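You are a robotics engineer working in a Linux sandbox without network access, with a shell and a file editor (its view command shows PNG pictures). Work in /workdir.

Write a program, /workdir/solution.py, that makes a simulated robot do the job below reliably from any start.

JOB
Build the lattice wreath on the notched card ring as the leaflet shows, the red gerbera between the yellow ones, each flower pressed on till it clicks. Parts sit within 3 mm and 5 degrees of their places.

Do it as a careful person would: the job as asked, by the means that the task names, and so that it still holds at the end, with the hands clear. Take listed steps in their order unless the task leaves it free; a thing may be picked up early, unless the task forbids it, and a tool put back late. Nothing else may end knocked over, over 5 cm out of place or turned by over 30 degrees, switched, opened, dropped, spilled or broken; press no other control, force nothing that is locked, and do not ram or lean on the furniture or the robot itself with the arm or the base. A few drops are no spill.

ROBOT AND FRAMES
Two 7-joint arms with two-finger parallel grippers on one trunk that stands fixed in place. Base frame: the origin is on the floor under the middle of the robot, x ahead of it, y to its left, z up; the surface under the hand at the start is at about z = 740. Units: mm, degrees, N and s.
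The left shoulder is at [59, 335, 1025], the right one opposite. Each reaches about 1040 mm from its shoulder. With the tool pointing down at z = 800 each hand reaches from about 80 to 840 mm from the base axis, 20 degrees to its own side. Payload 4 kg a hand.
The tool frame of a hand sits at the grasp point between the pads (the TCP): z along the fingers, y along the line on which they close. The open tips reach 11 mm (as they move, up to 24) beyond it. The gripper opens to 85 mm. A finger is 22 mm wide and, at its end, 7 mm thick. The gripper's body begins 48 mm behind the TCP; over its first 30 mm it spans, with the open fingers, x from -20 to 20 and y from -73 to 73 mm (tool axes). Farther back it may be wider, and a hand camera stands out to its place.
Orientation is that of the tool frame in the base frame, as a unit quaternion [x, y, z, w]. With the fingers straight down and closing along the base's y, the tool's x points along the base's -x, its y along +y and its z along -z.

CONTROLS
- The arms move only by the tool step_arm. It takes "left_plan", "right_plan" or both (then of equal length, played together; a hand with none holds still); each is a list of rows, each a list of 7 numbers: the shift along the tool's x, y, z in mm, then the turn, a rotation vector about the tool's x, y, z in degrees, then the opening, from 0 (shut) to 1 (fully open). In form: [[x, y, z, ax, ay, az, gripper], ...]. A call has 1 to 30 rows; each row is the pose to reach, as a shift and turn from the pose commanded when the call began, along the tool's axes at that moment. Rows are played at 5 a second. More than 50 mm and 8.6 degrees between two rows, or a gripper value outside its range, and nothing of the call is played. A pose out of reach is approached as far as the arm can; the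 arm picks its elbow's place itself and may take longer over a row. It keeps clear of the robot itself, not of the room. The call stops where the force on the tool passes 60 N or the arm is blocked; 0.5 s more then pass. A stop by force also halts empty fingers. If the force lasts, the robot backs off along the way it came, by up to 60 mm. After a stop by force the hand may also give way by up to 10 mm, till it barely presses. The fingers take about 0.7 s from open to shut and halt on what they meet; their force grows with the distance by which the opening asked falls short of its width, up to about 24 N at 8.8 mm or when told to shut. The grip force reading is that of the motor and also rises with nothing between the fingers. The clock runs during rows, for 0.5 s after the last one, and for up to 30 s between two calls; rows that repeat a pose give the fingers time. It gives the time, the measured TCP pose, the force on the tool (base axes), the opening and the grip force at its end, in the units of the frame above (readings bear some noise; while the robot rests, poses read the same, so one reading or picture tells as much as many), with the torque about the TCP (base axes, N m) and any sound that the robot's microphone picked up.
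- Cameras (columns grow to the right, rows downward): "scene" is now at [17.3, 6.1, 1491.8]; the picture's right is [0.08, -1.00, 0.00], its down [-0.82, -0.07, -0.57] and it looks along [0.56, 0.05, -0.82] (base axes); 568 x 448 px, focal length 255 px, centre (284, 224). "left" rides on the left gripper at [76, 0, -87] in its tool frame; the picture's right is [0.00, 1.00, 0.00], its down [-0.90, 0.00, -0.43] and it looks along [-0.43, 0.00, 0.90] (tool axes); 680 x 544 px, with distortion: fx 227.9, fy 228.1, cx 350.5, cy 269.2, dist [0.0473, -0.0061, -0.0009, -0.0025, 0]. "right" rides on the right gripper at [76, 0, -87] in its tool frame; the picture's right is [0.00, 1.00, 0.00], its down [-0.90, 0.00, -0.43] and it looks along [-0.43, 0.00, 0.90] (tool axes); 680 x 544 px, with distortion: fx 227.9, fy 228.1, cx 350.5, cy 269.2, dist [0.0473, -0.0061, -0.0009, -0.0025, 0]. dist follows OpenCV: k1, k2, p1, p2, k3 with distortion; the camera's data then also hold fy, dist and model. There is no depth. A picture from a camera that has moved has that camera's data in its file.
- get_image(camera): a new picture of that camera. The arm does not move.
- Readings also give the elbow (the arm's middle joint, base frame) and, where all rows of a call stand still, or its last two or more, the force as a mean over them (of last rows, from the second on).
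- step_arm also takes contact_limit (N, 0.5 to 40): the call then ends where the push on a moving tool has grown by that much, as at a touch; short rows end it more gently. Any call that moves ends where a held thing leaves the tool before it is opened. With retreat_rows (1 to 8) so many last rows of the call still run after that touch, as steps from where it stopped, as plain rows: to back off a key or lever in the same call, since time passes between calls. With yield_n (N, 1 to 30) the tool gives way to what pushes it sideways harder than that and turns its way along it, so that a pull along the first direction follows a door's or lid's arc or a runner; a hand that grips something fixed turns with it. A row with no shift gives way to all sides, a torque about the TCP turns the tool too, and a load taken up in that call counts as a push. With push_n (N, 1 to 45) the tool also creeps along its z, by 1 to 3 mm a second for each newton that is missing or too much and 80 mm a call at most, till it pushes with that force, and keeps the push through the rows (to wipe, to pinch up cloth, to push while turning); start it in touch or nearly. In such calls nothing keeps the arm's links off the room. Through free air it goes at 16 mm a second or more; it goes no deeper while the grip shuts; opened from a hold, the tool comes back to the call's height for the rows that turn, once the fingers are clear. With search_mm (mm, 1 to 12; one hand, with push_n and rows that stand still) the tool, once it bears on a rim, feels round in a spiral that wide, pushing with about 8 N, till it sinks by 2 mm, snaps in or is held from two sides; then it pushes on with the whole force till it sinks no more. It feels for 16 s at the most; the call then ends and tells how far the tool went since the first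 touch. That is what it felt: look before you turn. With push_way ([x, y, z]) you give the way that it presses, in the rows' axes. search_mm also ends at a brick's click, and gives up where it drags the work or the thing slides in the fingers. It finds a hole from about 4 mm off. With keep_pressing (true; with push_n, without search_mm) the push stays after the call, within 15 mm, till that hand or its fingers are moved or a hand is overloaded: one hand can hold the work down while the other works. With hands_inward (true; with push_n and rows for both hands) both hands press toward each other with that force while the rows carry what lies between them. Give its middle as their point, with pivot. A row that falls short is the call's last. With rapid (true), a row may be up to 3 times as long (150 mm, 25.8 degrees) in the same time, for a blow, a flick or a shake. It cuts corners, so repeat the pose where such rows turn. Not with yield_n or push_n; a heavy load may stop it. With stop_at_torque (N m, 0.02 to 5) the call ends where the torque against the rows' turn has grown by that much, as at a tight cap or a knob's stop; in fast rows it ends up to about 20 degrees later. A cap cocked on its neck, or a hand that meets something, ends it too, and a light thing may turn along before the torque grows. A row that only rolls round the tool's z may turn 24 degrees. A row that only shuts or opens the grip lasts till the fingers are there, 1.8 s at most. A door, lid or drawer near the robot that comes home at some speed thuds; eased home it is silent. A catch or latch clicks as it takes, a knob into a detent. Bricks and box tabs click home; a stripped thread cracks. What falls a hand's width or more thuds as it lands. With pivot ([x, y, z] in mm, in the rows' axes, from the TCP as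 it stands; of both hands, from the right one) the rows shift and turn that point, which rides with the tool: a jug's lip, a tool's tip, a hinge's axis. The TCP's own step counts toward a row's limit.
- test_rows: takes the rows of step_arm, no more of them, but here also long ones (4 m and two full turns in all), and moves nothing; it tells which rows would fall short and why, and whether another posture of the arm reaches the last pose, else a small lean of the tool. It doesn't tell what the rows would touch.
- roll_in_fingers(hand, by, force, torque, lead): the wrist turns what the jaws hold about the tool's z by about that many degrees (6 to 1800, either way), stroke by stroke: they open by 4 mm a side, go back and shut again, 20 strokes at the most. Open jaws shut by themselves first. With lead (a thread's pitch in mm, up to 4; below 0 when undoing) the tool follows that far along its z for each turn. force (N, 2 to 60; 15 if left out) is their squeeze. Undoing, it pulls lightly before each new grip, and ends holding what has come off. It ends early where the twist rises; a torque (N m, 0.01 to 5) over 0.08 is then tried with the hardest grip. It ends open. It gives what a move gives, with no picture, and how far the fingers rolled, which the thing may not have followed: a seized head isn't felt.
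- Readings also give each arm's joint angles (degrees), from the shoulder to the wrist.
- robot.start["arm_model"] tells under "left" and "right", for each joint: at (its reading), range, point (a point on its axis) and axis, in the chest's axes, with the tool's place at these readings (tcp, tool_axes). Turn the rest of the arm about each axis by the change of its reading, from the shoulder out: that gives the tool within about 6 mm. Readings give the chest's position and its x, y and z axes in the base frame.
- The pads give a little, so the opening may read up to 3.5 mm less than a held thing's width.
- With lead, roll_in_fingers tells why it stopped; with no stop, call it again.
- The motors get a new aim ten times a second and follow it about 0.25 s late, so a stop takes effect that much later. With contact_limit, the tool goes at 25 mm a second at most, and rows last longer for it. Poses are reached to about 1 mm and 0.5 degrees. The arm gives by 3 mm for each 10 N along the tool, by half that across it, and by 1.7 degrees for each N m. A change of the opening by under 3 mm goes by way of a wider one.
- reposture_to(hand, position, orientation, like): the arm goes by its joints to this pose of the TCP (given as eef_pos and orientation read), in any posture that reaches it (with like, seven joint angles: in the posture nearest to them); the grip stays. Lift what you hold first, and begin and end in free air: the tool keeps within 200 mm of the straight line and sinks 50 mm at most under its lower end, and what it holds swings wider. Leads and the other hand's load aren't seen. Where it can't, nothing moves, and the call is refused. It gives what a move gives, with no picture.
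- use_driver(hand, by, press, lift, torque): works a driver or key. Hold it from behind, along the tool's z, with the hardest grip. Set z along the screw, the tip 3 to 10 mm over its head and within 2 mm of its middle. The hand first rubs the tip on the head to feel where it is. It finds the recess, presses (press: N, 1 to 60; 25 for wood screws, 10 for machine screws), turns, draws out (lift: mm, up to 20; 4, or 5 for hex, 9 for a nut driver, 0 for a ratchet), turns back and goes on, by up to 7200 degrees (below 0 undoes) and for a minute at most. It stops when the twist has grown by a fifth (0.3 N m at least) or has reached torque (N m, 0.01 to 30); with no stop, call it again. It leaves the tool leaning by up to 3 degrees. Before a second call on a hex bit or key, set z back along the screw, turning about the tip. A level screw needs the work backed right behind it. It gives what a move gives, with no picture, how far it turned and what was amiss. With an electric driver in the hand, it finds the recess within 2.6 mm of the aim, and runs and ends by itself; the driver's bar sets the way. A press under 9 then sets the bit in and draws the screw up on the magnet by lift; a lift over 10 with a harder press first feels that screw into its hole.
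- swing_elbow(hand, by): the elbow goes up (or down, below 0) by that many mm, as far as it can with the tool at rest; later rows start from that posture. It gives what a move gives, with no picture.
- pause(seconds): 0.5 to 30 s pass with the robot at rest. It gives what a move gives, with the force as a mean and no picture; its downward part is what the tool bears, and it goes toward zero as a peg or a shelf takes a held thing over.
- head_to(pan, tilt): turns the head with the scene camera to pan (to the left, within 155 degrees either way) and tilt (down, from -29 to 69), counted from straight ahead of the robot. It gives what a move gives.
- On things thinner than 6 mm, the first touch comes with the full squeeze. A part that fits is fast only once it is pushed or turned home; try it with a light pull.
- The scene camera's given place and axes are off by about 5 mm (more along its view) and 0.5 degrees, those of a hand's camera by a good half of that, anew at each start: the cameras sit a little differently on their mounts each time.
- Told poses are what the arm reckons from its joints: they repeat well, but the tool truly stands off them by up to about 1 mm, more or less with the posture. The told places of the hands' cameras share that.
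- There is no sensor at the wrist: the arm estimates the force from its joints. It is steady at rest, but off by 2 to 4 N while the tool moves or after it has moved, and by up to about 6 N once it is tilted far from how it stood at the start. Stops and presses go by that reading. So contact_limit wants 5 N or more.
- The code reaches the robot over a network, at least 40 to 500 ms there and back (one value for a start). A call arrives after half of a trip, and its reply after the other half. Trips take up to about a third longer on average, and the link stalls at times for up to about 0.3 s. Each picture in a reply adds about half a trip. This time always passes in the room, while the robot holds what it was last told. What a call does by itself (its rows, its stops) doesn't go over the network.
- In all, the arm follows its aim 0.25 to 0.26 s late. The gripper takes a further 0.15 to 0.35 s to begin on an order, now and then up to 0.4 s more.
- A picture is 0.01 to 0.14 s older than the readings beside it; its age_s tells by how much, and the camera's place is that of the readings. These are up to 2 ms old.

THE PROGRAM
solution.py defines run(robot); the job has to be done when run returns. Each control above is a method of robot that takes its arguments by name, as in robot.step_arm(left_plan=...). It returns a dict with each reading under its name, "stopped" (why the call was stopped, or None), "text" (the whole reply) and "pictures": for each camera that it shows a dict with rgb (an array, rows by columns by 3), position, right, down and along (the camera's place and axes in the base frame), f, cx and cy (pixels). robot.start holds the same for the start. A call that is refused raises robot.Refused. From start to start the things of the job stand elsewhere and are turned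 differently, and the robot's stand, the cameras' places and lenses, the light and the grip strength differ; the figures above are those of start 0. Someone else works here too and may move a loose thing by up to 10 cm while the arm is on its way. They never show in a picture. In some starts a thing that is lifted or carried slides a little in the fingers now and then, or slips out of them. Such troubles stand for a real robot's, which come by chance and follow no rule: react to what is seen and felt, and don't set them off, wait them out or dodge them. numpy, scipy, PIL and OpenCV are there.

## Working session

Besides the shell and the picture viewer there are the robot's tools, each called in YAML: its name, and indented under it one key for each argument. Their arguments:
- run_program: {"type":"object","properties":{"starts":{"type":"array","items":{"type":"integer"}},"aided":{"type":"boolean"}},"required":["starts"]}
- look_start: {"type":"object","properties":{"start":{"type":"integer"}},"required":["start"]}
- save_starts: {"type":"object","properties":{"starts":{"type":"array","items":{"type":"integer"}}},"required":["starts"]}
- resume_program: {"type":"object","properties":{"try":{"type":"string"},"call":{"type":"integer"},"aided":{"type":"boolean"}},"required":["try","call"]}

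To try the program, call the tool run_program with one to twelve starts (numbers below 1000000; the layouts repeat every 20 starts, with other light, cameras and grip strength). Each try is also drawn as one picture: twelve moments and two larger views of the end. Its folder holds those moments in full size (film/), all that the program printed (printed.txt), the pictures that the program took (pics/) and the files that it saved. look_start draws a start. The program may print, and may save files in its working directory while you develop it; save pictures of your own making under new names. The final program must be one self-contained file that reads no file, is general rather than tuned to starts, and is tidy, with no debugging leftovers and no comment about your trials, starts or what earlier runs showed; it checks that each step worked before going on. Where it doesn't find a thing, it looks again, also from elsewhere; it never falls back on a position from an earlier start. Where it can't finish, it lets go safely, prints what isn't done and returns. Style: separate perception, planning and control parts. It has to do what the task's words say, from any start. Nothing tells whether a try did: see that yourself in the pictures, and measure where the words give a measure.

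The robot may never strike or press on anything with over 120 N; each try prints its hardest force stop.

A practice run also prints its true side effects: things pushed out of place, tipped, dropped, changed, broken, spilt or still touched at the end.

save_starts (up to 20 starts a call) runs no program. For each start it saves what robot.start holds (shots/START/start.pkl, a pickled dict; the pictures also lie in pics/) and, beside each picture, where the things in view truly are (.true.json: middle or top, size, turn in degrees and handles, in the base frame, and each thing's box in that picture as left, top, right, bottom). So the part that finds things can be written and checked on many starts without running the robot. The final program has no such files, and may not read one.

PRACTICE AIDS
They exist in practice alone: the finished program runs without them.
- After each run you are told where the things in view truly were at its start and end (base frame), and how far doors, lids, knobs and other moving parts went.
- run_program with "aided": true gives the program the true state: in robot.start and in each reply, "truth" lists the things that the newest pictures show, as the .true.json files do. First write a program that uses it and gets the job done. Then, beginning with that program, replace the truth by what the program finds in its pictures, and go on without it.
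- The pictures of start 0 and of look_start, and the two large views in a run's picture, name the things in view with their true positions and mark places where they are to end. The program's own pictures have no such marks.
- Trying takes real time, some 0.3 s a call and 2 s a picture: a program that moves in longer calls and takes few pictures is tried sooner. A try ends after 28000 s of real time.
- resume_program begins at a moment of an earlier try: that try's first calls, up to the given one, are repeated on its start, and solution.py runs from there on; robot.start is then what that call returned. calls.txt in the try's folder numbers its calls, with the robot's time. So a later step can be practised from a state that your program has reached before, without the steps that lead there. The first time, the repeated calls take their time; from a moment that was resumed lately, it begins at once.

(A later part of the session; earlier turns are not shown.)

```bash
    """The job can't go on."""


class Arm:
    READING_NOISE = np.diag([0.45] * 3 + [0.25] * 3) ** 2
    TOUCH_FORCE = 7.0

    def __init__(self, robot, hand):
        self.robot, self.hand, self.reply = robot, hand, robot.start
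        self.mount, self.height_error = np.zeros(6), 0.0
        self.opening = FULL_OPENING
        self.held = None            # the part in the fingers, its frame in the tool's axes
        self.grasp = None
        self.heard = ""
        self._restart_aim()

    @property
    def measured(self):
        place = np.array(self.reply[f"{self.hand}_eef_pos"]) - UP * self.height_error
        return Frame(place, Rotation.from_quat(self.reply[f"{self.hand}_orientation"]).as_matrix())

    @property
    def width(self):
        return float(np.clip(self.reply[f"{self.hand}_gripper_width"], 0, FULL_OPENING))

    @property
    def yaw(self):
        return yaw_and_lean(self.aim)[0]

    def _restart_aim(self):
        self.aim, self._doubt = self.measured, self.READING_NOISE.copy()

    def _advance_aim(self, pose, settled):
        """Rows count from the commanded pose, which isn't told: a filter keeps track of it."""
        carry = np.eye(6)
        carry[:3, 3:] = np.cross(np.eye(3), np.radians(pose.origin - self.aim.origin)).T
        self._doubt = carry @ self._doubt @ carry.T + 0.01 * self.READING_NOISE
        self.aim = pose
        if not settled:
            return
        error = np.r_[self.measured.origin - pose.origin,
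                      turn_vector(self.measured.axes @ pose.axes.T)]
        if np.abs(error).max() < 2.5:
            gain = self._doubt @ np.linalg.inv(self._doubt + self.READING_NOISE)
            self.aim = pose.moved(*np.split(gain @ error, 2))
            self._doubt = self._doubt - gain @ self._doubt

    def _play(self, poses, free=True, **options):
        """Plays poses as rows. Gives why the arm stopped early, or None."""
        while poses:
            turns = [np.linalg.norm(turn_vector(self.aim.axes.T @ p.axes)) for p in poses[:30]]
            count = next((k for k, angle in enumerate(turns) if angle > 165), len(turns))
            batch, poses = poses[:count], poses[count:]
            steps = [self.aim.inverse() @ pose for pose in batch]
            rows = [[*map(float, step.origin), *map(float, turn_vector(step.axes)),
                     self.opening / FULL_OPENING] for step in steps]
            self.reply = self.robot.step_arm(**{f"{self.hand}_plan": rows}, **options)
            self.heard += str(self.reply.get("heard") or "")
            if self.reply["stopped"]:
                self._restart_aim()
                return self.reply["stopped"]
            self._advance_aim(batch[-1], free and not poses)
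        return None

    def _path(self, waypoints, step):
        poses, start = [], self.aim
        for end in waypoints:
            a, b = (np.r_[p.origin, unwound_yaw(self.hand, p), yaw_and_lean(p)[1]]
                    for p in (start, end))
            if abs(b[3] - a[3]) > 350:
                b[3] = a[3] + wrap(b[3] - a[3])
            count = max(1, np.linalg.norm(b[:3] - a[:3]) / step, np.linalg.norm(b[3:] - a[3:]) / 7.6)
            poses += [tool_pose(v[:3], v[3], v[4:])
                      for v in np.linspace(a, b, int(np.ceil(count)) + 1)[1:]]
            start = end
        return poses

    def move(self, *waypoints, step=45.0):
        """Straight moves through free air."""
        poses = self._path(waypoints, step)
        stopped = self._play(poses + poses[-1:])
        self.check_hold()
        if stopped:
            raise Setback(stopped)

    def raised(self, pose, height):
        lifted = pose.moved(UP * max(0, TABLE + height - pose.origin[2]))
        return within_reach(self.hand, lifted, lifted.origin)

    def travel(self, pose, opening=None, height=TRAVEL_HEIGHT):
        """Up, across and down to a pose; an empty hand takes this opening on the way."""
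        if opening is not None:
            self.opening = opening
        over = [self.raised(p, height) for p in (self.aim, pose) if p.origin[2] < TABLE + height - 3]
        self.move(*over, pose, step=35.0 if self.held else 45.0)

    def feel(self, pose, force=TOUCH_FORCE):
        """Goes slowly to a pose, or till it meets something. Gives how far short it ended."""
        self._play(self._path([pose], 4.5), free=False, contact_limit=force)
        return float(self.measured.origin[2] - pose.origin[2])

    def set_fingers(self, opening):
        self.opening = opening
        self._play([self.aim], free=False)

    def look(self):
        picture = self.robot.get_image(camera=self.hand)["pictures"][self.hand]
        return View(picture, self.mount, self.height_error, self.width)

    def touch_table(self, place):
        """Feels for the table with shut fingers, and counts heights from there."""
        contact = tool_pose(at_height(place, tip_reach(0)), self.yaw)
        self.travel(contact.moved(UP * 25), opening=0.0)
        self.feel(contact.moved(-UP * 25))
        if not self.reply["stopped"]:
            raise Setback("the table isn't where it should be")
        error = self.measured.origin[2] - contact.origin[2]
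        self.height_error += error
        self.aim = self.aim.moved(-UP * error)

    def pick(self, part, grasp):
        """Comes down on a part, grips it and checks that it is between the fingers."""
        self.opening = grasp.opening
        self.move(self.raised(grasp.pose, grasp.pose.origin[2] - TABLE + 55),
                  grasp.pose.moved(UP * 22), step=35.0)
        if self.feel(grasp.pose) > 3.5:
            raise Setback("something is under the fingers")
        self.set_fingers(0.0)
        if abs(self.width - grasp.width) > 3.5:
            gripped = self.width
            self.set_fingers(grasp.opening)
            raise Setback(f"the fingers closed to {gripped:.0f} mm, not {grasp.width:.0f}")
        self.held, self.grasp = Part(part.kind, held_frame(self.measured, part)), grasp
        self.move(self.aim.moved(UP * 25), step=12.0)

    def check_hold(self):
        if self.held and self.width < 0.5 * self.grasp.width:
            self.held = None
            raise Setback("it slipped out of the fingers")

    def release(self):
        """Opens the fingers and takes them straight up."""
        self.held = None
        self.set_fingers(self.grasp.opening)
        self.move(self.aim.moved(UP * 35), step=18.0)


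EOF
cat > src/g_job.py <<'EOF'
# ======================================================================================
# The job
# ======================================================================================

TRIES = 7
FINDERS = {"short": find_sticks, "long": find_sticks, "fern": find_ferns,
           **dict.fromkeys(FLOWER_RADIUS, find_flowers)}


def same_part(a, b):
    if FINDERS[a.kind] is not FINDERS[b.kind]:
        return False
    if a.kind in STICK_LENGTH:
        return (abs(wrap(a.frame.yaw - b.frame.yaw, 180)) < 8
                and min(segment_distance(a.place, *b.ends), segment_distance(b.place, *a.ends)) < 12)
    return level_distance(a.place, b.place) < 25


class Job:
    def __init__(self, robot):
        self.robot = robot
        self.arms = {hand: Arm(robot, hand) for hand in SIDE}
        self.ring = None
        self.filled = []            # the slots that have their stick
        self.plait_on = False
        self.ferns, self.flowers = [], []       # the pegs that have theirs
        self.loose = []             # parts that were seen lying about
        self.last_seen = None       # where the part that is being worked on was last

    # ----- the steps, in the leaflet's order -------------------------------------------

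    def build(self):
        for hand in SIDE:
            self.attempt(f"the set-up of the {hand} hand", self.set_up, hand)
        for slot in SLOTS:
            self.attempt(f"a {slot.kind} stick", self.lay_stick, slot)
        self.attempt("the plait", self.lay_plait)
        while len(self.ferns) < len(FERN_TURNS):
            self.attempt("a fern", self.add_fern)
        for peg, colour in FLOWER_COLOURS.items():
            self.attempt(f"a {colour} flower", self.add_flower, peg)

    def attempt(self, what, step, *arguments):
        self.last_seen = None
        for _ in range(TRIES):
            try:
                return step(*arguments)
            except (Setback, self.robot.Refused) as trouble:
                print(f"Trouble with {what}: {trouble}")
                self.empty_hands()
        raise Unfinished(f"{what} failed {TRIES} times")

    def missing(self):
        counts = {"sticks": len(SLOTS) - len(self.filled), "plait": 1 - self.plait_on,
                  "ferns": len(FERN_TURNS) - len(self.ferns),
                  "flowers": len(FLOWER_COLOURS) - len(self.flowers)}
        return ", ".join(f"{count} {name}" for name, count in counts.items() if count)

    # ----- hands -----------------------------------------------------------------------

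    def rest(self, hand):
        arm, pose = self.arms[hand], rest_pose(hand)
        if np.linalg.norm(arm.aim.origin - pose.origin) > 20:
            arm.travel(pose)

    def use(self, hand):
        """This hand's arm, with the other one out of the way."""
        for other in SIDE:
            if other != hand:
                self.rest(other)
        return self.arms[hand]

    def empty_hands(self):
        """Puts what a hand still holds back where it was taken from."""
        for arm in self.arms.values():
            if arm.held:
                try:
                    self.put_down(arm, arm.grasp.pose)
                except (Setback, self.robot.Refused) as trouble:
                    print(f"Trouble putting it back: {trouble}")

    @staticmethod
    def put_down(arm, pose):
        arm.travel(pose.moved(UP * 30))
        arm.feel(pose.moved(UP * 0.5))
        arm.release()

    # ----- finding things --------------------------------------------------------------

    def overviews(self, near):
        """Views from high over the table, beginning at the given place."""
        places = sorted(SURVEY_PLACES, key=lambda place: level_distance(place, near[:2]))
        for place in [near] + [p for p in places if level_distance(p, near[:2]) > 60]:
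            arm = self.use(nearer_hand(place))
            arm.travel(survey_pose(arm.hand, place), FULL_OPENING)
            yield arm.look()

    def find_hoop(self, rough):
        """The middle of the plait, which is rough, or of the smooth card ring."""
        def views():
            for hand in SIDE:
                self.rest(hand)
            self.robot.head_to(pan=10, tilt=55)
            yield View(self.robot.get_image(camera="scene")["pictures"]["scene"])
            yield from self.overviews(np.array(SURVEY_PLACES[2]))

        for view in views():
            for middle, roughness in find_hoops(view):
                if (roughness > 0.028) == rough:
                    return middle
        raise Setback("it is nowhere to be seen")

    def remember(self, parts):
        for part in parts:
            if self.is_built_in(part):
                continue
            twins = [other for other in self.loose if same_part(part, other)]
            if all(part.length > other.length - 15 for other in twins):
                self.loose = [other for other in self.loose if other not in twins] + [part]

    def is_built_in(self, part):
        if part.kind in STICK_LENGTH:
            return any(same_part(part, Part(slot.kind, self.ring @ slot.frame, 200))
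                       for slot in self.filled)
        pegs = self.ferns if part.kind == "fern" else self.flowers
        return any(level_distance(self.ring(PEGS[peg]), part.place) < 30 for peg in pegs)

    def candidates(self, kind):
        """The loose parts of a kind; looks for them if none is known or one went astray."""
        def known():
            return [part for part in self.loose if part.kind == kind]

        if self.last_seen is None and known():
            return known()
        usual = {find_sticks: 0, find_ferns: 2, find_flowers: 3}[FINDERS[kind]]
        near = np.array(SURVEY_PLACES[usual]) if self.last_seen is None else self.last_seen
        for view in self.overviews(near):
            self.remember(FINDERS[kind](view))
            if known():
                return known()
        raise Setback("none is to be seen")

    def inspect(self, arm, guess):
        """Measures a part from close by. Gives it and the two views."""
        self.loose = [part for part in self.loose if not same_part(part, guess)]
        self.last_seen = guess.place
        yaw = yaw_and_lean(plan_grasp(arm.hand, guess).pose)[0]
        side, over = inspection_poses(arm.hand, guess, yaw)
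        arm.travel(side, FULL_OPENING)
        aside = arm.look()
        arm.move(over)
        above = arm.look()
        measure = {find_sticks: measure_stick, find_ferns: measure_fern,
                   find_flowers: measure_flower}[FINDERS[guess.kind]]
        part = measure(above, aside, guess)
        if not part:
            raise Setback("it isn't where it was seen")
        return part, above, aside

    def watch_ring(self, arm):
        """Takes a picture, and the ring's place from it."""
        view = arm.look()
        fit = locate_ring(view, self.ring, self.filled, covered=len(self.filled) == len(SLOTS))
        if not fit:
            raise Setback("the ring isn't where it was")
        self.ring = Frame.level(at_height(fit[0](UP * 15), 0), fit[0].yaw)
        return view

    # ----- step 1: the ring ------------------------------------------------------------

    def set_up(self, hand):
        """Finds the ring, feels the table in it, and learns how the hand's camera sits."""
        guess, self.ring = self.ring or Frame.level(self.find_hoop(rough=False), 0), None
        arm = self.use(hand)
        arm.travel(calibration_poses(hand, guess.origin)[0], FULL_OPENING)
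        fit = locate_ring(arm.look(), guess, slack=30, search=True)
        if not fit:
            raise Setback("the ring doesn't show from close by")
        arm.touch_table(fit[0].origin)
        views = []
        for pose in calibration_poses(hand, fit[0].origin):
            arm.travel(pose, FULL_OPENING, height=85)
            views.append(arm.look())
        result = calibrate_mount(views, guess)
        if not result:
            raise Setback("the views of the ring don't agree")
        arm.mount, ring = result
        for view in views:
            view.camera = view.mounted(arm.mount)
        self.ring = turn_to_pegs(views, ring)

    # ----- steps 2 and 3: the lattice --------------------------------------------------

    def fetch_stick(self, kind):
        """Picks up a stick of this kind, first taking off any fern that lies on it."""
        for _ in range(TRIES):
            def cost(choice):
                hand, stick = choice
                return (plan_grasp(hand, stick).cost + 20 * (hand == "left")
                        + 0.5 * level_distance(stick.place, self.ring.origin))

            hand, guess = min(((hand, stick) for stick in self.candidates(kind) for hand in SIDE),
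                              key=cost)
            arm = self.use(hand)
            stick, above, aside = self.inspect(arm, guess)
            covered = covered_points(above, stick)
            ferns = [fern for view in (above, aside) if len(covered) > 2
                     for fern in find_ferns(view) if segment_distance(covered, *fern.ends).min() < 22]
            if stick.kind == kind and not ferns:
                arm.pick(stick, plan_grasp(hand, stick, above, arm.yaw))
                return arm
            self.remember([stick])
            if ferns:
                self.set_aside(arm, ferns[0], [hand])
            self.last_seen = None
        raise Setback("none lies free")

    def lay_stick(self, slot):
        arm = self.fetch_stick(slot.kind)
        seat = slot.frame @ easiest_spin(arm.hand, self.ring @ slot.frame, arm.held.frame,
                                         (0, 180), arm.aim)
        half = STICK_LENGTH[slot.kind] / 2
        # First held back, so that its end shows against the table inside the ring.
        waiting = self.ring @ seat @ Frame.level([0, 0, 62], 0) @ arm.held.frame.inverse()
        eye, end = waiting(CAMERA_PLACE), (waiting @ arm.held.frame)([half, 0, 0])
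        behind = eye + (end - eye) * (eye[2] - TABLE - LAYER_HEIGHT[0]) / (eye[2] - end[2])
        along = (self.ring @ seat).axes[:, 0]
        arm.travel(waiting.moved(along * (1.5 * NOTCH_PITCH - (behind - self.ring.origin) @ along)),
                   height=90)
        self.last_seen = self.ring.origin
        view = self.watch_ring(arm)
        reach = held_stick_end(view, Part(slot.kind, view.tool @ arm.held.frame))
        if reach is None:
            raise Setback("its end doesn't show")
        arm.held.frame = arm.held.frame @ Frame.level([reach - half, 0, 0], 0)
        seated = self.ring @ seat @ arm.held.frame.inverse()
        arm.move(seated.moved(UP * 58), seated.moved(UP * 22), step=30.0)
        if arm.feel(seated.moved(UP * 1.2)) > 2.5:
            raise Setback("it doesn't go into its notches")
        arm.release()
        place = self.ring @ seat
        sides = [place([15, way * 115, 0]) for way in (-1, 1)]
        eye = min(sides, key=lambda p: level_distance(p, self.ring.origin)
                  + 0.1 * level_distance(p, shoulder(arm.hand)))
        arm.travel(look_pose(arm.hand, eye, 110, arm.yaw), 0.0, height=90)
        if not stick_is_seated(self.watch_ring(arm), self.ring, slot):
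            raise Setback("it doesn't lie in its notches")
        self.filled.append(slot)

    # ----- step 4: the plait -----------------------------------------------------------

    def fetch_plait(self):
        middle = self.find_hoop(rough=True)
        arm = self.use(nearer_hand(middle))
        arm.travel(survey_pose(arm.hand, middle), FULL_OPENING)
        overview = arm.look()
        plait = find_plait(overview, middle)
        if not plait:
            raise Setback("its eyelets don't show")
        grasp = plan_plait_grasp(arm.hand, plait, self.ring, overview)
        yaw = yaw_and_lean(grasp.pose)[0]
        eye = (plait.origin + grasp.pose.origin) / 2 - heading(yaw) * 20
        arm.travel(look_pose(arm.hand, eye, 130, yaw))
        closer = arm.look()
        found = [find_eyelets(view, plait, 8) for view in (overview, closer)]
        sightings = [(local, view.camera.origin, point)
                     for view, eyelets in zip((overview, closer), found) for local, point in eyelets]
        plait, miss = fit_plait(sightings, plait, plait.origin, [0.01, 0.01, 0.3, 1, 1, 0.01])
        if len(found[1]) < 2 or miss > 2.5:
            raise Setback("it isn't where it was seen")
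        arm.pick(Part("plait", plait), plan_plait_grasp(arm.hand, plait, self.ring, overview))
        return arm

    def eyelet_sightings(self, arm, plait, reach):
        """The eyelets in a new picture, in the axes of the ring as that picture shows it."""
        view = self.watch_ring(arm)
        to_ring = self.ring.inverse()
        return [(local, to_ring(view.camera.origin), to_ring(point))
                for local, point in find_eyelets(view, plait, reach)], view

    def lay_plait(self):
        arm = self.fetch_plait()
        observer = next(other for other in self.arms.values() if other is not arm)
        seat = Frame.level(UP * RING_HEIGHT, 0)

        def tool_at(height):
            return self.ring @ Frame.level(UP * height, 0) @ arm.held.frame.inverse()

        observer.travel(observer_pose(observer.hand, self.ring, tool_at(0)), FULL_OPENING)
        self.watch_ring(observer)
        arm.travel(tool_at(PEG_HEIGHT + 16), height=100)
        for _ in range(6):
            far, _ = self.eyelet_sightings(observer, arm.aim @ arm.held.frame, 12)
            near, view = self.eyelet_sightings(arm, arm.aim @ arm.held.frame, 12)
            if len(far) < 2:
                raise Setback("its eyelets don't show over the ring")
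            tool = self.ring.inverse() @ view.tool
            plait, _ = fit_plait(far + near, tool @ arm.held.frame, tool([0, 0, 18]),
                                 [0.1, 0.1, 0.5, 0.3, 0.3, 0.05])
            arm.held.frame = tool.inverse() @ plait
            if level_distance(plait(PEGS), PEGS).max() < 1.0 and plait.tilt < 0.8:
                break
            arm.move(tool_at(PEG_HEIGHT + 12), tool_at(PEG_HEIGHT + 7), step=5.0)
        if arm.feel(tool_at(RING_HEIGHT + 1.5)) > 4:
            raise Setback("it doesn't go onto the pegs")
        arm.release()
        if len(self.eyelet_sightings(observer, self.ring @ seat, 2)[0]) < 2:
            raise Setback("it doesn't lie on the ring")
        self.plait_on = True

    # ----- step 5: the ferns -----------------------------------------------------------

    def set_aside(self, arm, guess, hands):
        """Moves a fern to a bare spot that the given hands reach."""
        spots = (free_place(view, hands, guess.place, self.ring)
                 for view in self.overviews(guess.place))
        spot = next((spot for spot in spots if spot is not None), None)
        if spot is None:
            raise Setback("there is no room to put a fern down")
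        fern, above, _ = self.inspect(self.use(arm.hand), guess)
        arm.pick(fern, plan_grasp(arm.hand, fern, above))
        back = Frame.level([-45, 0, 0], 0)
        place = Frame.level(spot + UP, 0)
        place = place @ easiest_spin(arm.hand, place, arm.held.frame @ back.inverse(),
                                     np.arange(0, 360, 15), arm.aim) @ back
        self.put_down(arm, place @ arm.held.frame.inverse())
        self.remember([Part("fern", place)])

    def add_fern(self):
        def cost(choice):
            hand, fern, peg = choice
            grasp = plan_grasp(hand, fern)
            seated = plan_grasp(hand, Part("fern", self.ring @ fern_seat(peg).moved(UP * 20)))
            return 2 * grasp.cost + seated.cost + 0.05 * level_distance(self.arms[hand].aim.origin,
                                                                        self.ring.origin)

        hand, guess, peg = min(((hand, fern, peg) for fern in self.candidates("fern")
                                for hand in SIDE for peg in FERN_TURNS if peg not in self.ferns),
                               key=cost)
        arm, seat = self.use(hand), fern_seat(peg)
        fern, above, _ = self.inspect(arm, guess)
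        arm.pick(fern, plan_grasp(hand, fern, above))

        def tool_at(lift):
            return self.ring @ seat.moved(UP * lift) @ arm.held.frame.inverse()

        arm.travel(tool_at(36))
        self.last_seen = arm.aim.origin
        view = self.watch_ring(arm)
        fern = view.tool @ arm.held.frame
        top, score = find_collar(view, Frame(fern(UP * COLLAR_HEIGHT), fern.axes), 8)
        fern, match = fit_leaf([view], fern.moved(top - fern(UP * COLLAR_HEIGHT)), False)
        if score < 0.1 or match < 0.15:
            raise Setback("it doesn't show between the fingers")
        arm.held.frame = view.tool.inverse() @ fern
        arm.move(tool_at(30), tool_at(23), step=7.0)
        if arm.feel(tool_at(1.5)) > 4:
            raise Setback("it doesn't go onto its peg")
        arm.release()
        arm.travel(look_pose(hand, (self.ring @ seat)([45, 0, 0]), 110, arm.yaw), FULL_OPENING)
        view = self.watch_ring(arm)
        fern, match = fit_leaf([view], self.ring @ seat, False)
        if match < 0.15 or abs(wrap(fern.yaw - (self.ring @ seat).yaw)) > 3:
            raise Setback("it doesn't lie as it should")
        self.ferns.append(peg)

    # ----- step 6: the flowers ---------------------------------------------------------

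    def add_flower(self, peg):
        colour = FLOWER_COLOURS[peg]

        def cost(choice):
            hand, flower = choice
            seated = Part(colour, self.ring @ flower_seat(peg))
            return 2 * plan_grasp(hand, flower).cost + plan_grasp(hand, seated).cost

        hand, guess = min(((hand, flower) for flower in self.candidates(colour) for hand in SIDE),
                          key=cost)
        arm = self.use(hand)
        flower, above, _ = self.inspect(arm, guess)
        arm.pick(flower, plan_grasp(hand, flower, above, arm.yaw))
        seat = flower_seat(peg) @ easiest_spin(hand, self.ring @ flower_seat(peg), arm.held.frame,
                                               np.arange(-60, 61, 15), arm.aim)

        def tool_at(lift):
            return self.ring @ seat.moved(UP * lift) @ arm.held.frame.inverse()

        arm.travel(tool_at(28))
        self.last_seen = arm.aim.origin
        view = self.watch_ring(arm)
        flower = view.tool @ arm.held.frame
        petals = Frame(flower(UP * PETAL_HEIGHT), flower.axes)
        middle, score = flower_middle(view, colour, petals, 10)
        if score < 0.25:
            raise Setback("it doesn't show between the fingers")
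        arm.held.frame = view.tool.inverse() @ flower.moved(middle - petals.origin)
        arm.move(tool_at(21), tool_at(14), step=7.0)
        arm.heard = ""
        arm.feel(tool_at(-6), force=12.0)
        if not any(sound in arm.heard for sound in ("snap", "click")):
            raise Setback("it didn't click")
        arm.release()
        self.flowers.append(peg)


def run(robot):
    job = Job(robot)
    try:
        job.build()
        print("The wreath is built.")
    except Unfinished as reason:
        print(f"Stopped, as {reason}. Not in place: {job.missing()}.")
    for hand in SIDE:
        job.rest(hand)
EOF
cat > src/dev.py <<'EOF'


# ---------------- development only ----------------
import pickle as _pk, traceback as _tb, sys as _sys
np.set_printoptions(suppress=True, precision=2, linewidth=200)
_run = run
_LOG = []
class _Spy:
    def __init__(s, r): s.r = r; s.start = r.start; s.Refused = r.Refused; s.n = 0; s.truth = r.start.get('truth'); s.t = 0
    def __getattr__(s, k):
        def f(**kw):
            r = getattr(s.r, k)(**kw); s.n += 1; s.truth = r.get('truth'); s.t = r.get('clock', s.t)
            if r.get('stopped') or r.get('heard'): print(f'  #{s.n}', k, r.get('stopped'), r.get('heard'), [(r.get(h + '_eef_pos'), r.get(h + '_gripper_width')) for h in SIDE if h + '_plan' in kw])
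            odd = {a: b for a, b in r.items() if a not in s.start and 'allow' not in a and 'mean' not in a and a not in ('taken', 'heard')}
            if odd: print(f'  #{s.n} ODD', odd)
            return r
        return f
def _true(kind, p):
    T = [t for t in (_S.truth or []) if kind in t['name']]
    if not T: return ''
    t = min(T, key=lambda t: np.linalg.norm(np.array(t['centre']) - p))
    return f"true-est {np.array(t['centre']) - p} yaw {t['yaw']} tilt {t['tilt']}"
def _mid(k, f): return f({'fern': [46.5, 0, 4.5], 'plait': [0, 0, 7], 'short': [0, 0, 0], 'long': [0, 0, 0]}.get(k, [0, 0, 11]))
def _hook(c, name, after=None, before=None):
    o = getattr(c, name)
    def f(*a, **k):
        if before: before(*a)
        r = o(*a, **k)
        if after: after(r, *a)
        return r
    setattr(c, name, f)
def _look(v, arm):
    st = [f.name for f in _tb.extract_stack() if f.name not in ('f', '_look', 'run', 'build', 'attempt')][-3:]
    fr = lambda f: (f.origin, f.axes)
    _LOG.append(dict(n=_S.n, hand=arm.hand, told=v.told.origin + UP * arm.height_error, mount=arm.mount, he=arm.height_error, w=arm.width, where=st, truth=_S.truth,
                     ring=_J.ring and fr(_J.ring), filled=len(_J.filled), held=arm.held and (arm.held.kind, fr(arm.held.frame)), guess=getattr(_J, '_g', None)))
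def _insp0(j, arm, g, *a): j._g = (g.kind, (g.frame.origin, g.frame.axes), g.length)
def _insp(r, j, arm, g, *a):
    p = r[0]; print(f'  #{_S.n} seen {arm.hand} {p.kind} {p.place} yaw {p.frame.yaw:.1f} tilt {p.frame.tilt:.1f} L {p.length:.1f}', _true(p.kind, _mid(p.kind, p.frame)))
def _held(tag, arm):
    if arm.held:
        f = arm.measured @ arm.held.frame; k = arm.held.kind
        print(f'  #{_S.n} {tag} {k} in hand {arm.held.frame.origin} w {arm.width} off aim {arm.measured.origin - arm.aim.origin} yaw {f.yaw:.1f} tilt {f.tilt:.1f} tw {twist(arm.hand, arm.aim):.0f} q7 {arm.reply[arm.hand + "_joint angles"][6]}', _true(k, _mid(k, f)))
def _init(r, j, robot):
    global _J; _J = j
_hook(Arm, 'look', _look); _hook(Job, 'inspect', _insp, _insp0); _hook(Job, '__init__', _init)
_hook(Arm, 'pick', lambda r, arm, *a: _held('picked', arm)); _hook(Arm, 'release', before=lambda arm, *a: _held('release', arm))
_hook(Job, 'set_up', lambda r, j, h: print(f'  #{_S.n} mount', h, j.arms[h].mount, 'he %.2f' % j.arms[h].height_error))
_hook(Job, 'attempt', lambda r, j, what, *a: print(f'#{_S.n} t={_S.t} done {what}; ring {j.ring.origin[:2]} {j.ring.yaw:.2f}', _true('ring', j.ring(UP * 26))))
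def run(robot):
    global _S
    _S = _Spy(robot)
    try: _run(_S)
    except Exception: print(_tb.format_exc())
    _pk.dump(_LOG, open('log.pkl', 'wb'))
    print(' ' * 3000)
EOF
./build.sh dev; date
```

```text
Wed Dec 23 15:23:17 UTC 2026
```

run_program:
  starts: [0]
  aided: true

```text
start 0: the program ran to its end; ended at 427 s after 287 calls; force stops 0; side effects: none; picture: runs/008_start0/film.png
truly, at the start (base frame, mm): notched card ring middle [397.0, 50.0, 766.0], turned -90.0 degrees; long lattice stick middle [365.0, -127.0, 757.0], turned 1.0 degrees; long lattice stick middle [366.0, -154.0, 757.0], turned 1.0 degrees; long lattice stick middle [367.0, -181.0, 757.0], turned 1.0 degrees; short lattice stick middle [369.0, -289.0, 757.0], turned 1.0 degrees; short lattice stick middle [635.0, -183.0, 743.0], turned 111.0 degrees; long lattice stick middle [367.0, -208.0, 757.0], turned 1.0 degrees; long lattice stick middle [368.0, -235.0, 757.0], turned 1.0 degrees; long lattice stick middle [368.0, -262.0, 757.0], turned 1.0 degrees; short lattice stick middle [370.0, -343.0, 757.0], turned 1.0 degrees; short lattice stick middle [441.0, -473.0, 743.0], turned 166.0 degrees; bronze plait middle [405.0, 377.0, 747.0], turned -89.0 degrees; fern sprig middle [601.0, 145.0, 744.0], turned 90.0 degrees; fern sprig middle [669.0, -1.0, 744.0], turned -87.0 degrees; fern sprig middle [597.0, -142.0, 749.0], turned -169.0 degrees; fern sprig middle [637.0, -280.0, 744.0], turned 153.0 degrees
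truly, at the end (base frame, mm): notched card ring middle [397.0, 49.0, 766.0], turned -90.0 degrees; long lattice stick middle [435.0, 48.0, 748.0], turned -90.0 degrees; long lattice stick middle [397.0, 49.0, 748.0], turned -90.0 degrees; long lattice stick middle [359.0, 49.0, 748.0], turned -90.0 degrees; short lattice stick middle [368.0, -278.0, 757.0], turned 0.0 degrees; short lattice stick middle [635.0, -183.0, 743.0], turned 111.0 degrees; long lattice stick middle [368.0, -197.0, 757.0], turned 0.0 degrees; long lattice stick middle [368.0, -224.0, 757.0], turned 0.0 degrees; long lattice stick middle [368.0, -251.0, 757.0], turned 0.0 degrees; short lattice stick middle [368.0, -332.0, 757.0], turned 0.0 degrees; short lattice stick middle [441.0, -473.0, 743.0], turned 166.0 degrees; bronze plait middle [405.0, 377.0, 747.0], turned -89.0 degrees; fern sprig middle [601.0, 145.0, 744.0], turned 90.0 degrees; fern sprig middle [669.0, -1.0, 744.0], turned -87.0 degrees; fern sprig middle [597.0, -142.0, 749.0], turned -169.0 degrees; fern sprig middle [637.0, -280.0, 744.0], turned 153.0 degrees
```

```bash
cd /workdir; cut -c1-220 runs/008*/printed.txt | head -70
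```

```text
  #8 step_arm stopped in row 8 (left hand): the force on the tool changed by as much as was asked; the commanded pose now lies on the row's line, as far along as the tool got None [([394.2, 48.5, 764.2], 0.0)]
  #8 ODD {'stopped in row 8 (left hand)': "the force on the tool changed by as much as was asked; the commanded pose now lies on the row's line, as far along as the tool got"}
  #18 mount left [ 0.53  1.19  5.26 -0.15  0.27  0.17] he 0.22
#18 t=28.9 done the set-up of the left hand; ring [397.5   50.25] 0.01 true-est [-0.5  -0.25  0.  ] yaw -90.0 tilt 0
  #23 step_arm stopped in row 8 (right hand): the force on the tool changed by as much as was asked; the commanded pose now lies on the row's line, as far along as the tool got None [([397.6, 50.5, 764.7], 0.0)]
  #23 ODD {'stopped in row 8 (right hand)': "the force on the tool changed by as much as was asked; the commanded pose now lies on the row's line, as far along as the tool got"}
  #33 mount right [-0.05  3.45 -4.39  0.21 -0.1  -0.05] he 0.72
#33 t=57.1 done the set-up of the right hand; ring [397.07  50.1 ] 0.15 true-est [-0.07 -0.1   0.  ] yaw -90.0 tilt 0
  #39 seen right long [ 367.31 -151.69  757.58] yaw 1.1 tilt 0.2 L 267.1 true-est [-1.31 -2.31 -0.58] yaw 1.0 tilt 0
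  #43 picked long in hand [-22.05  -0.    21.06] w 6.8 off aim [ 0.44 -0.03 -0.16] yaw -178.7 tilt 0.3 tw 31 q7 129.6 true-est [-1.3  -0.2  -0.28] yaw 1.0 tilt 0
  #47 release long in hand [-20.08   0.    21.06] w 6.8 off aim [0.57 0.47 0.66] yaw 90.0 tilt 0.1 tw 140 q7 44.2 true-est [-0.5  -1.76 -1.39] yaw -90.0 tilt 0
#51 t=87.7 done a long stick; ring [397.34  50.36] 0.09 true-est [-0.34 -0.36  0.  ] yaw -90.0 tilt 0
  #55 seen right long [ 365.   -175.43  761.87] yaw 0.8 tilt 1.7 L 263.3 true-est [ 1.   -3.57 -4.87] yaw 1.0 tilt 0
Trouble with a long stick: the fingers closed to 0 mm, not 7
  #65 seen right short [ 376.23 -126.19  758.33] yaw 1.4 tilt 0.8 L 204.0 true-est [  -8.23 -166.81   -1.33] yaw 1.0 tilt 0
  #70 seen right long [ 365.65 -181.83  761.84] yaw 0.6 tilt 1.8 L 262.5 true-est [ 1.35 -3.17 -4.84] yaw 1.0 tilt 0
Trouble with a long stick: the fingers closed to 0 mm, not 7
  #80 seen right long [ 369.95 -188.68  762.97] yaw 0.3 tilt 0.4 L 258.7 true-est [-2.95 -3.32 -5.97] yaw 1.0 tilt 0
Trouble with a long stick: the fingers closed to 0 mm, not 7
  #90 seen right short [ 374.89 -130.32  757.83] yaw 1.0 tilt 1.0 L 200.5 true-est [  -6.89 -166.68   -0.83] yaw 0.0 tilt 0
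  #95 seen right long [ 365.83 -185.9   762.11] yaw 0.3 tilt 1.9 L 263.4 true-est [ 1.17 -3.1  -5.11] yaw 0.0 tilt 0
Trouble with a long stick: the fingers closed to 0 mm, not 7
  #105 seen right short [ 378.97 -128.17  757.63] yaw 0.8 tilt 0.5 L 207.5 true-est [ -10.97 -166.83   -0.63] yaw 0.0 tilt 0
  #110 seen right short [ 439.19 -186.68  753.09] yaw 0.5 tilt 4.4 L 132.2 true-est [ -71.19 -108.32    3.91] yaw 0.0 tilt 0
  #114 seen right long [ 365.63 -210.92  761.24] yaw 0.1 tilt 2.2 L 264.0 true-est [ 2.37 -3.08 -4.24] yaw 0.0 tilt 0
Trouble with a long stick: the fingers closed to 0 mm, not 7
  #124 seen right long [ 360.69 -136.05  757.61] yaw 0.5 tilt 0.4 L 251.4 true-est [ 7.31 -4.95 -0.61] yaw 0.0 tilt 0
  #128 picked long in hand [-14.93  -0.    20.94] w 6.8 off aim [ 0.53 -0.2  -0.38] yaw -179.7 tilt 0.4 tw 34 q7 154.4 true-est [ 6.51 -0.73 -0.02] yaw 0.0 tilt 0
  #132 release long in hand [-20.59   0.    20.89] w 6.8 off aim [0.37 0.14 0.01] yaw 89.8 tilt 0.1 tw 137 q7 66.3 true-est [-0.07 -2.42 -0.69] yaw -90.0 tilt 0
#136 t=216.6 done a long stick; ring [397.16  50.06] -0.04 true-est [-0.16 -1.06  0.  ] yaw -90.0 tilt 0
  #140 seen right short [ 437.35 -190.2   756.75] yaw -0.1 tilt 0.4 L 128.8 true-est [ -69.35 -108.8     0.25] yaw 0.0 tilt 0
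  #144 seen right long [ 365.88 -213.97  762.06] yaw -0.3 tilt 2.2 L 263.4 true-est [ 2.12 -4.03 -5.06] yaw 0.0 tilt 0
Trouble with a long stick: the fingers closed to 0 mm, not 7
  #154 seen right short [ 437.93 -187.48  757.85] yaw 0.0 tilt 0.4 L 126.0 true-est [ -69.93 -108.52   -0.85] yaw 0.0 tilt 0
  #158 seen right short [ 437.45 -214.75  758.1 ] yaw 0.0 tilt 0.2 L 127.3 true-est [-69.45 -81.25  -1.1 ] yaw 0.0 tilt 0
  #162 seen right long [ 366.86 -238.41  760.72] yaw -0.3 tilt 1.4 L 264.0 true-est [ 1.14 -3.59 -3.72] yaw 0.0 tilt 0
Trouble with a long stick: the fingers closed to 0 mm, not 7
  #172 seen right short [ 441.44 -184.62  753.11] yaw 0.1 tilt 4.4 L 128.3 true-est [ -73.44 -108.38    3.89] yaw 0.0 tilt 0
  #176 seen right short [ 438.79 -211.58  758.34] yaw 0.1 tilt 0.2 L 125.7 true-est [-70.79 -81.42  -1.34] yaw 0.0 tilt 0
  #180 seen right long [ 365.88 -235.34  760.52] yaw -0.2 tilt 2.1 L 265.2 true-est [ 2.12 -3.66 -3.52] yaw 0.0 tilt 0
Trouble with a long stick: the fingers closed to 0 mm, not 7
  #190 seen right long [ 369.62 -169.39  760.24] yaw -0.1 tilt 0.0 L 264.3 true-est [-0.62 -3.61 -3.24] yaw 0.0 tilt 45
  #194 picked long in hand [-21.47   0.    20.99] w 6.5 off aim [ 0.04 -0.22  0.1 ] yaw -179.9 tilt 0.3 tw 30 q7 153.4 true-est [-1.02 -0.57 -3.34] yaw 0.0 tilt 44
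  #198 release long in hand [-20.3    0.    20.99] w 6.5 off aim [ 0.32 -0.34  1.95] yaw 89.9 tilt 0.1 tw 144 q7 58.1 true-est [-0.34 -0.57 -2.62] yaw -90.0 tilt 44
#202 t=302.6 done a long stick; ring [397.09  49.61] -0.09 true-est [-0.09 -0.61  0.  ] yaw -90.0 tilt 0
Trouble with a short stick: it isn't where it was seen
  #209 ODD {'right hand out of reach, approached as far as the arm can': 'row 7 (row 7: joint 4 at its end (1 is at the shoulder); short by 38.0 mm and 0.0 degrees)'}
Trouble with a short stick: it isn't where it was seen
  #218 seen right short [ 637.49 -186.36  741.74] yaw -68.4 tilt 1.6 L 234.7 true-est [-2.49  3.36  1.26] yaw 111.0 tilt 0
  #224 seen right fern [ 642.87 -133.8   751.67] yaw -169.5 tilt 9.0 L 0.0 true-est [-0.02  0.3   0.16] yaw -169.0 tilt 7
Trouble with a short stick: something is under the fingers
  #232 seen right long [ 461.63 -236.13  747.67] yaw 90.1 tilt 0.1 L 265.0 true-est [-93.63  12.13   9.33] yaw 0.0 tilt 0
  #236 seen right short [ 637.3  -185.63  742.04] yaw -68.5 tilt 1.5 L 234.3 true-est [-2.3   2.63  0.96] yaw 111.0 tilt 0
  #242 seen right fern [ 642.87 -133.66  751.42] yaw -169.5 tilt 9.0 L 0.0 true-est [-0.02  0.16  0.41] yaw -169.0 tilt 7
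Trouble with a short stick: something is under the fingers
  #250 seen right short [ 637.24 -185.41  741.91] yaw -68.5 tilt 1.4 L 234.4 true-est [-2.24  2.41  1.09] yaw 111.0 tilt 0
  #256 seen right fern [ 643.21 -133.72  751.88] yaw -169.5 tilt 10.5 L 0.0 true-est [-0.45  0.2   1.17] yaw -169.0 tilt 7
Trouble with a short stick: something is under the fingers
  #264 seen right short [ 638.09 -184.46  740.57] yaw -68.8 tilt 0.0 L 234.4 true-est [-3.09  1.46  2.43] yaw 111.0 tilt 0
  #270 seen right fern [ 643.18 -133.6   750.77] yaw -169.2 tilt 10.5 L 0.0 true-est [-0.46  0.28  2.28] yaw -169.0 tilt 7
Trouble with a short stick: something is under the fingers
  #278 seen right short [ 637.35 -185.28  741.94] yaw -68.5 tilt 1.3 L 233.7 true-est [-2.35  2.28  1.06] yaw 111.0 tilt 0
  #284 seen right fern [ 643.21 -133.78  752.  ] yaw -169.2 tilt 10.5 L 0.0 true-est [-0.48  0.47  1.05] yaw -169.0 tilt 7
Trouble with a short stick: something is under the fingers
Stopped, as a short stick failed 7 times. Not in place: 7 sticks, 1 plait, 4 ferns, 5 flowers.
                                                                                                                                                                                                                            
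```

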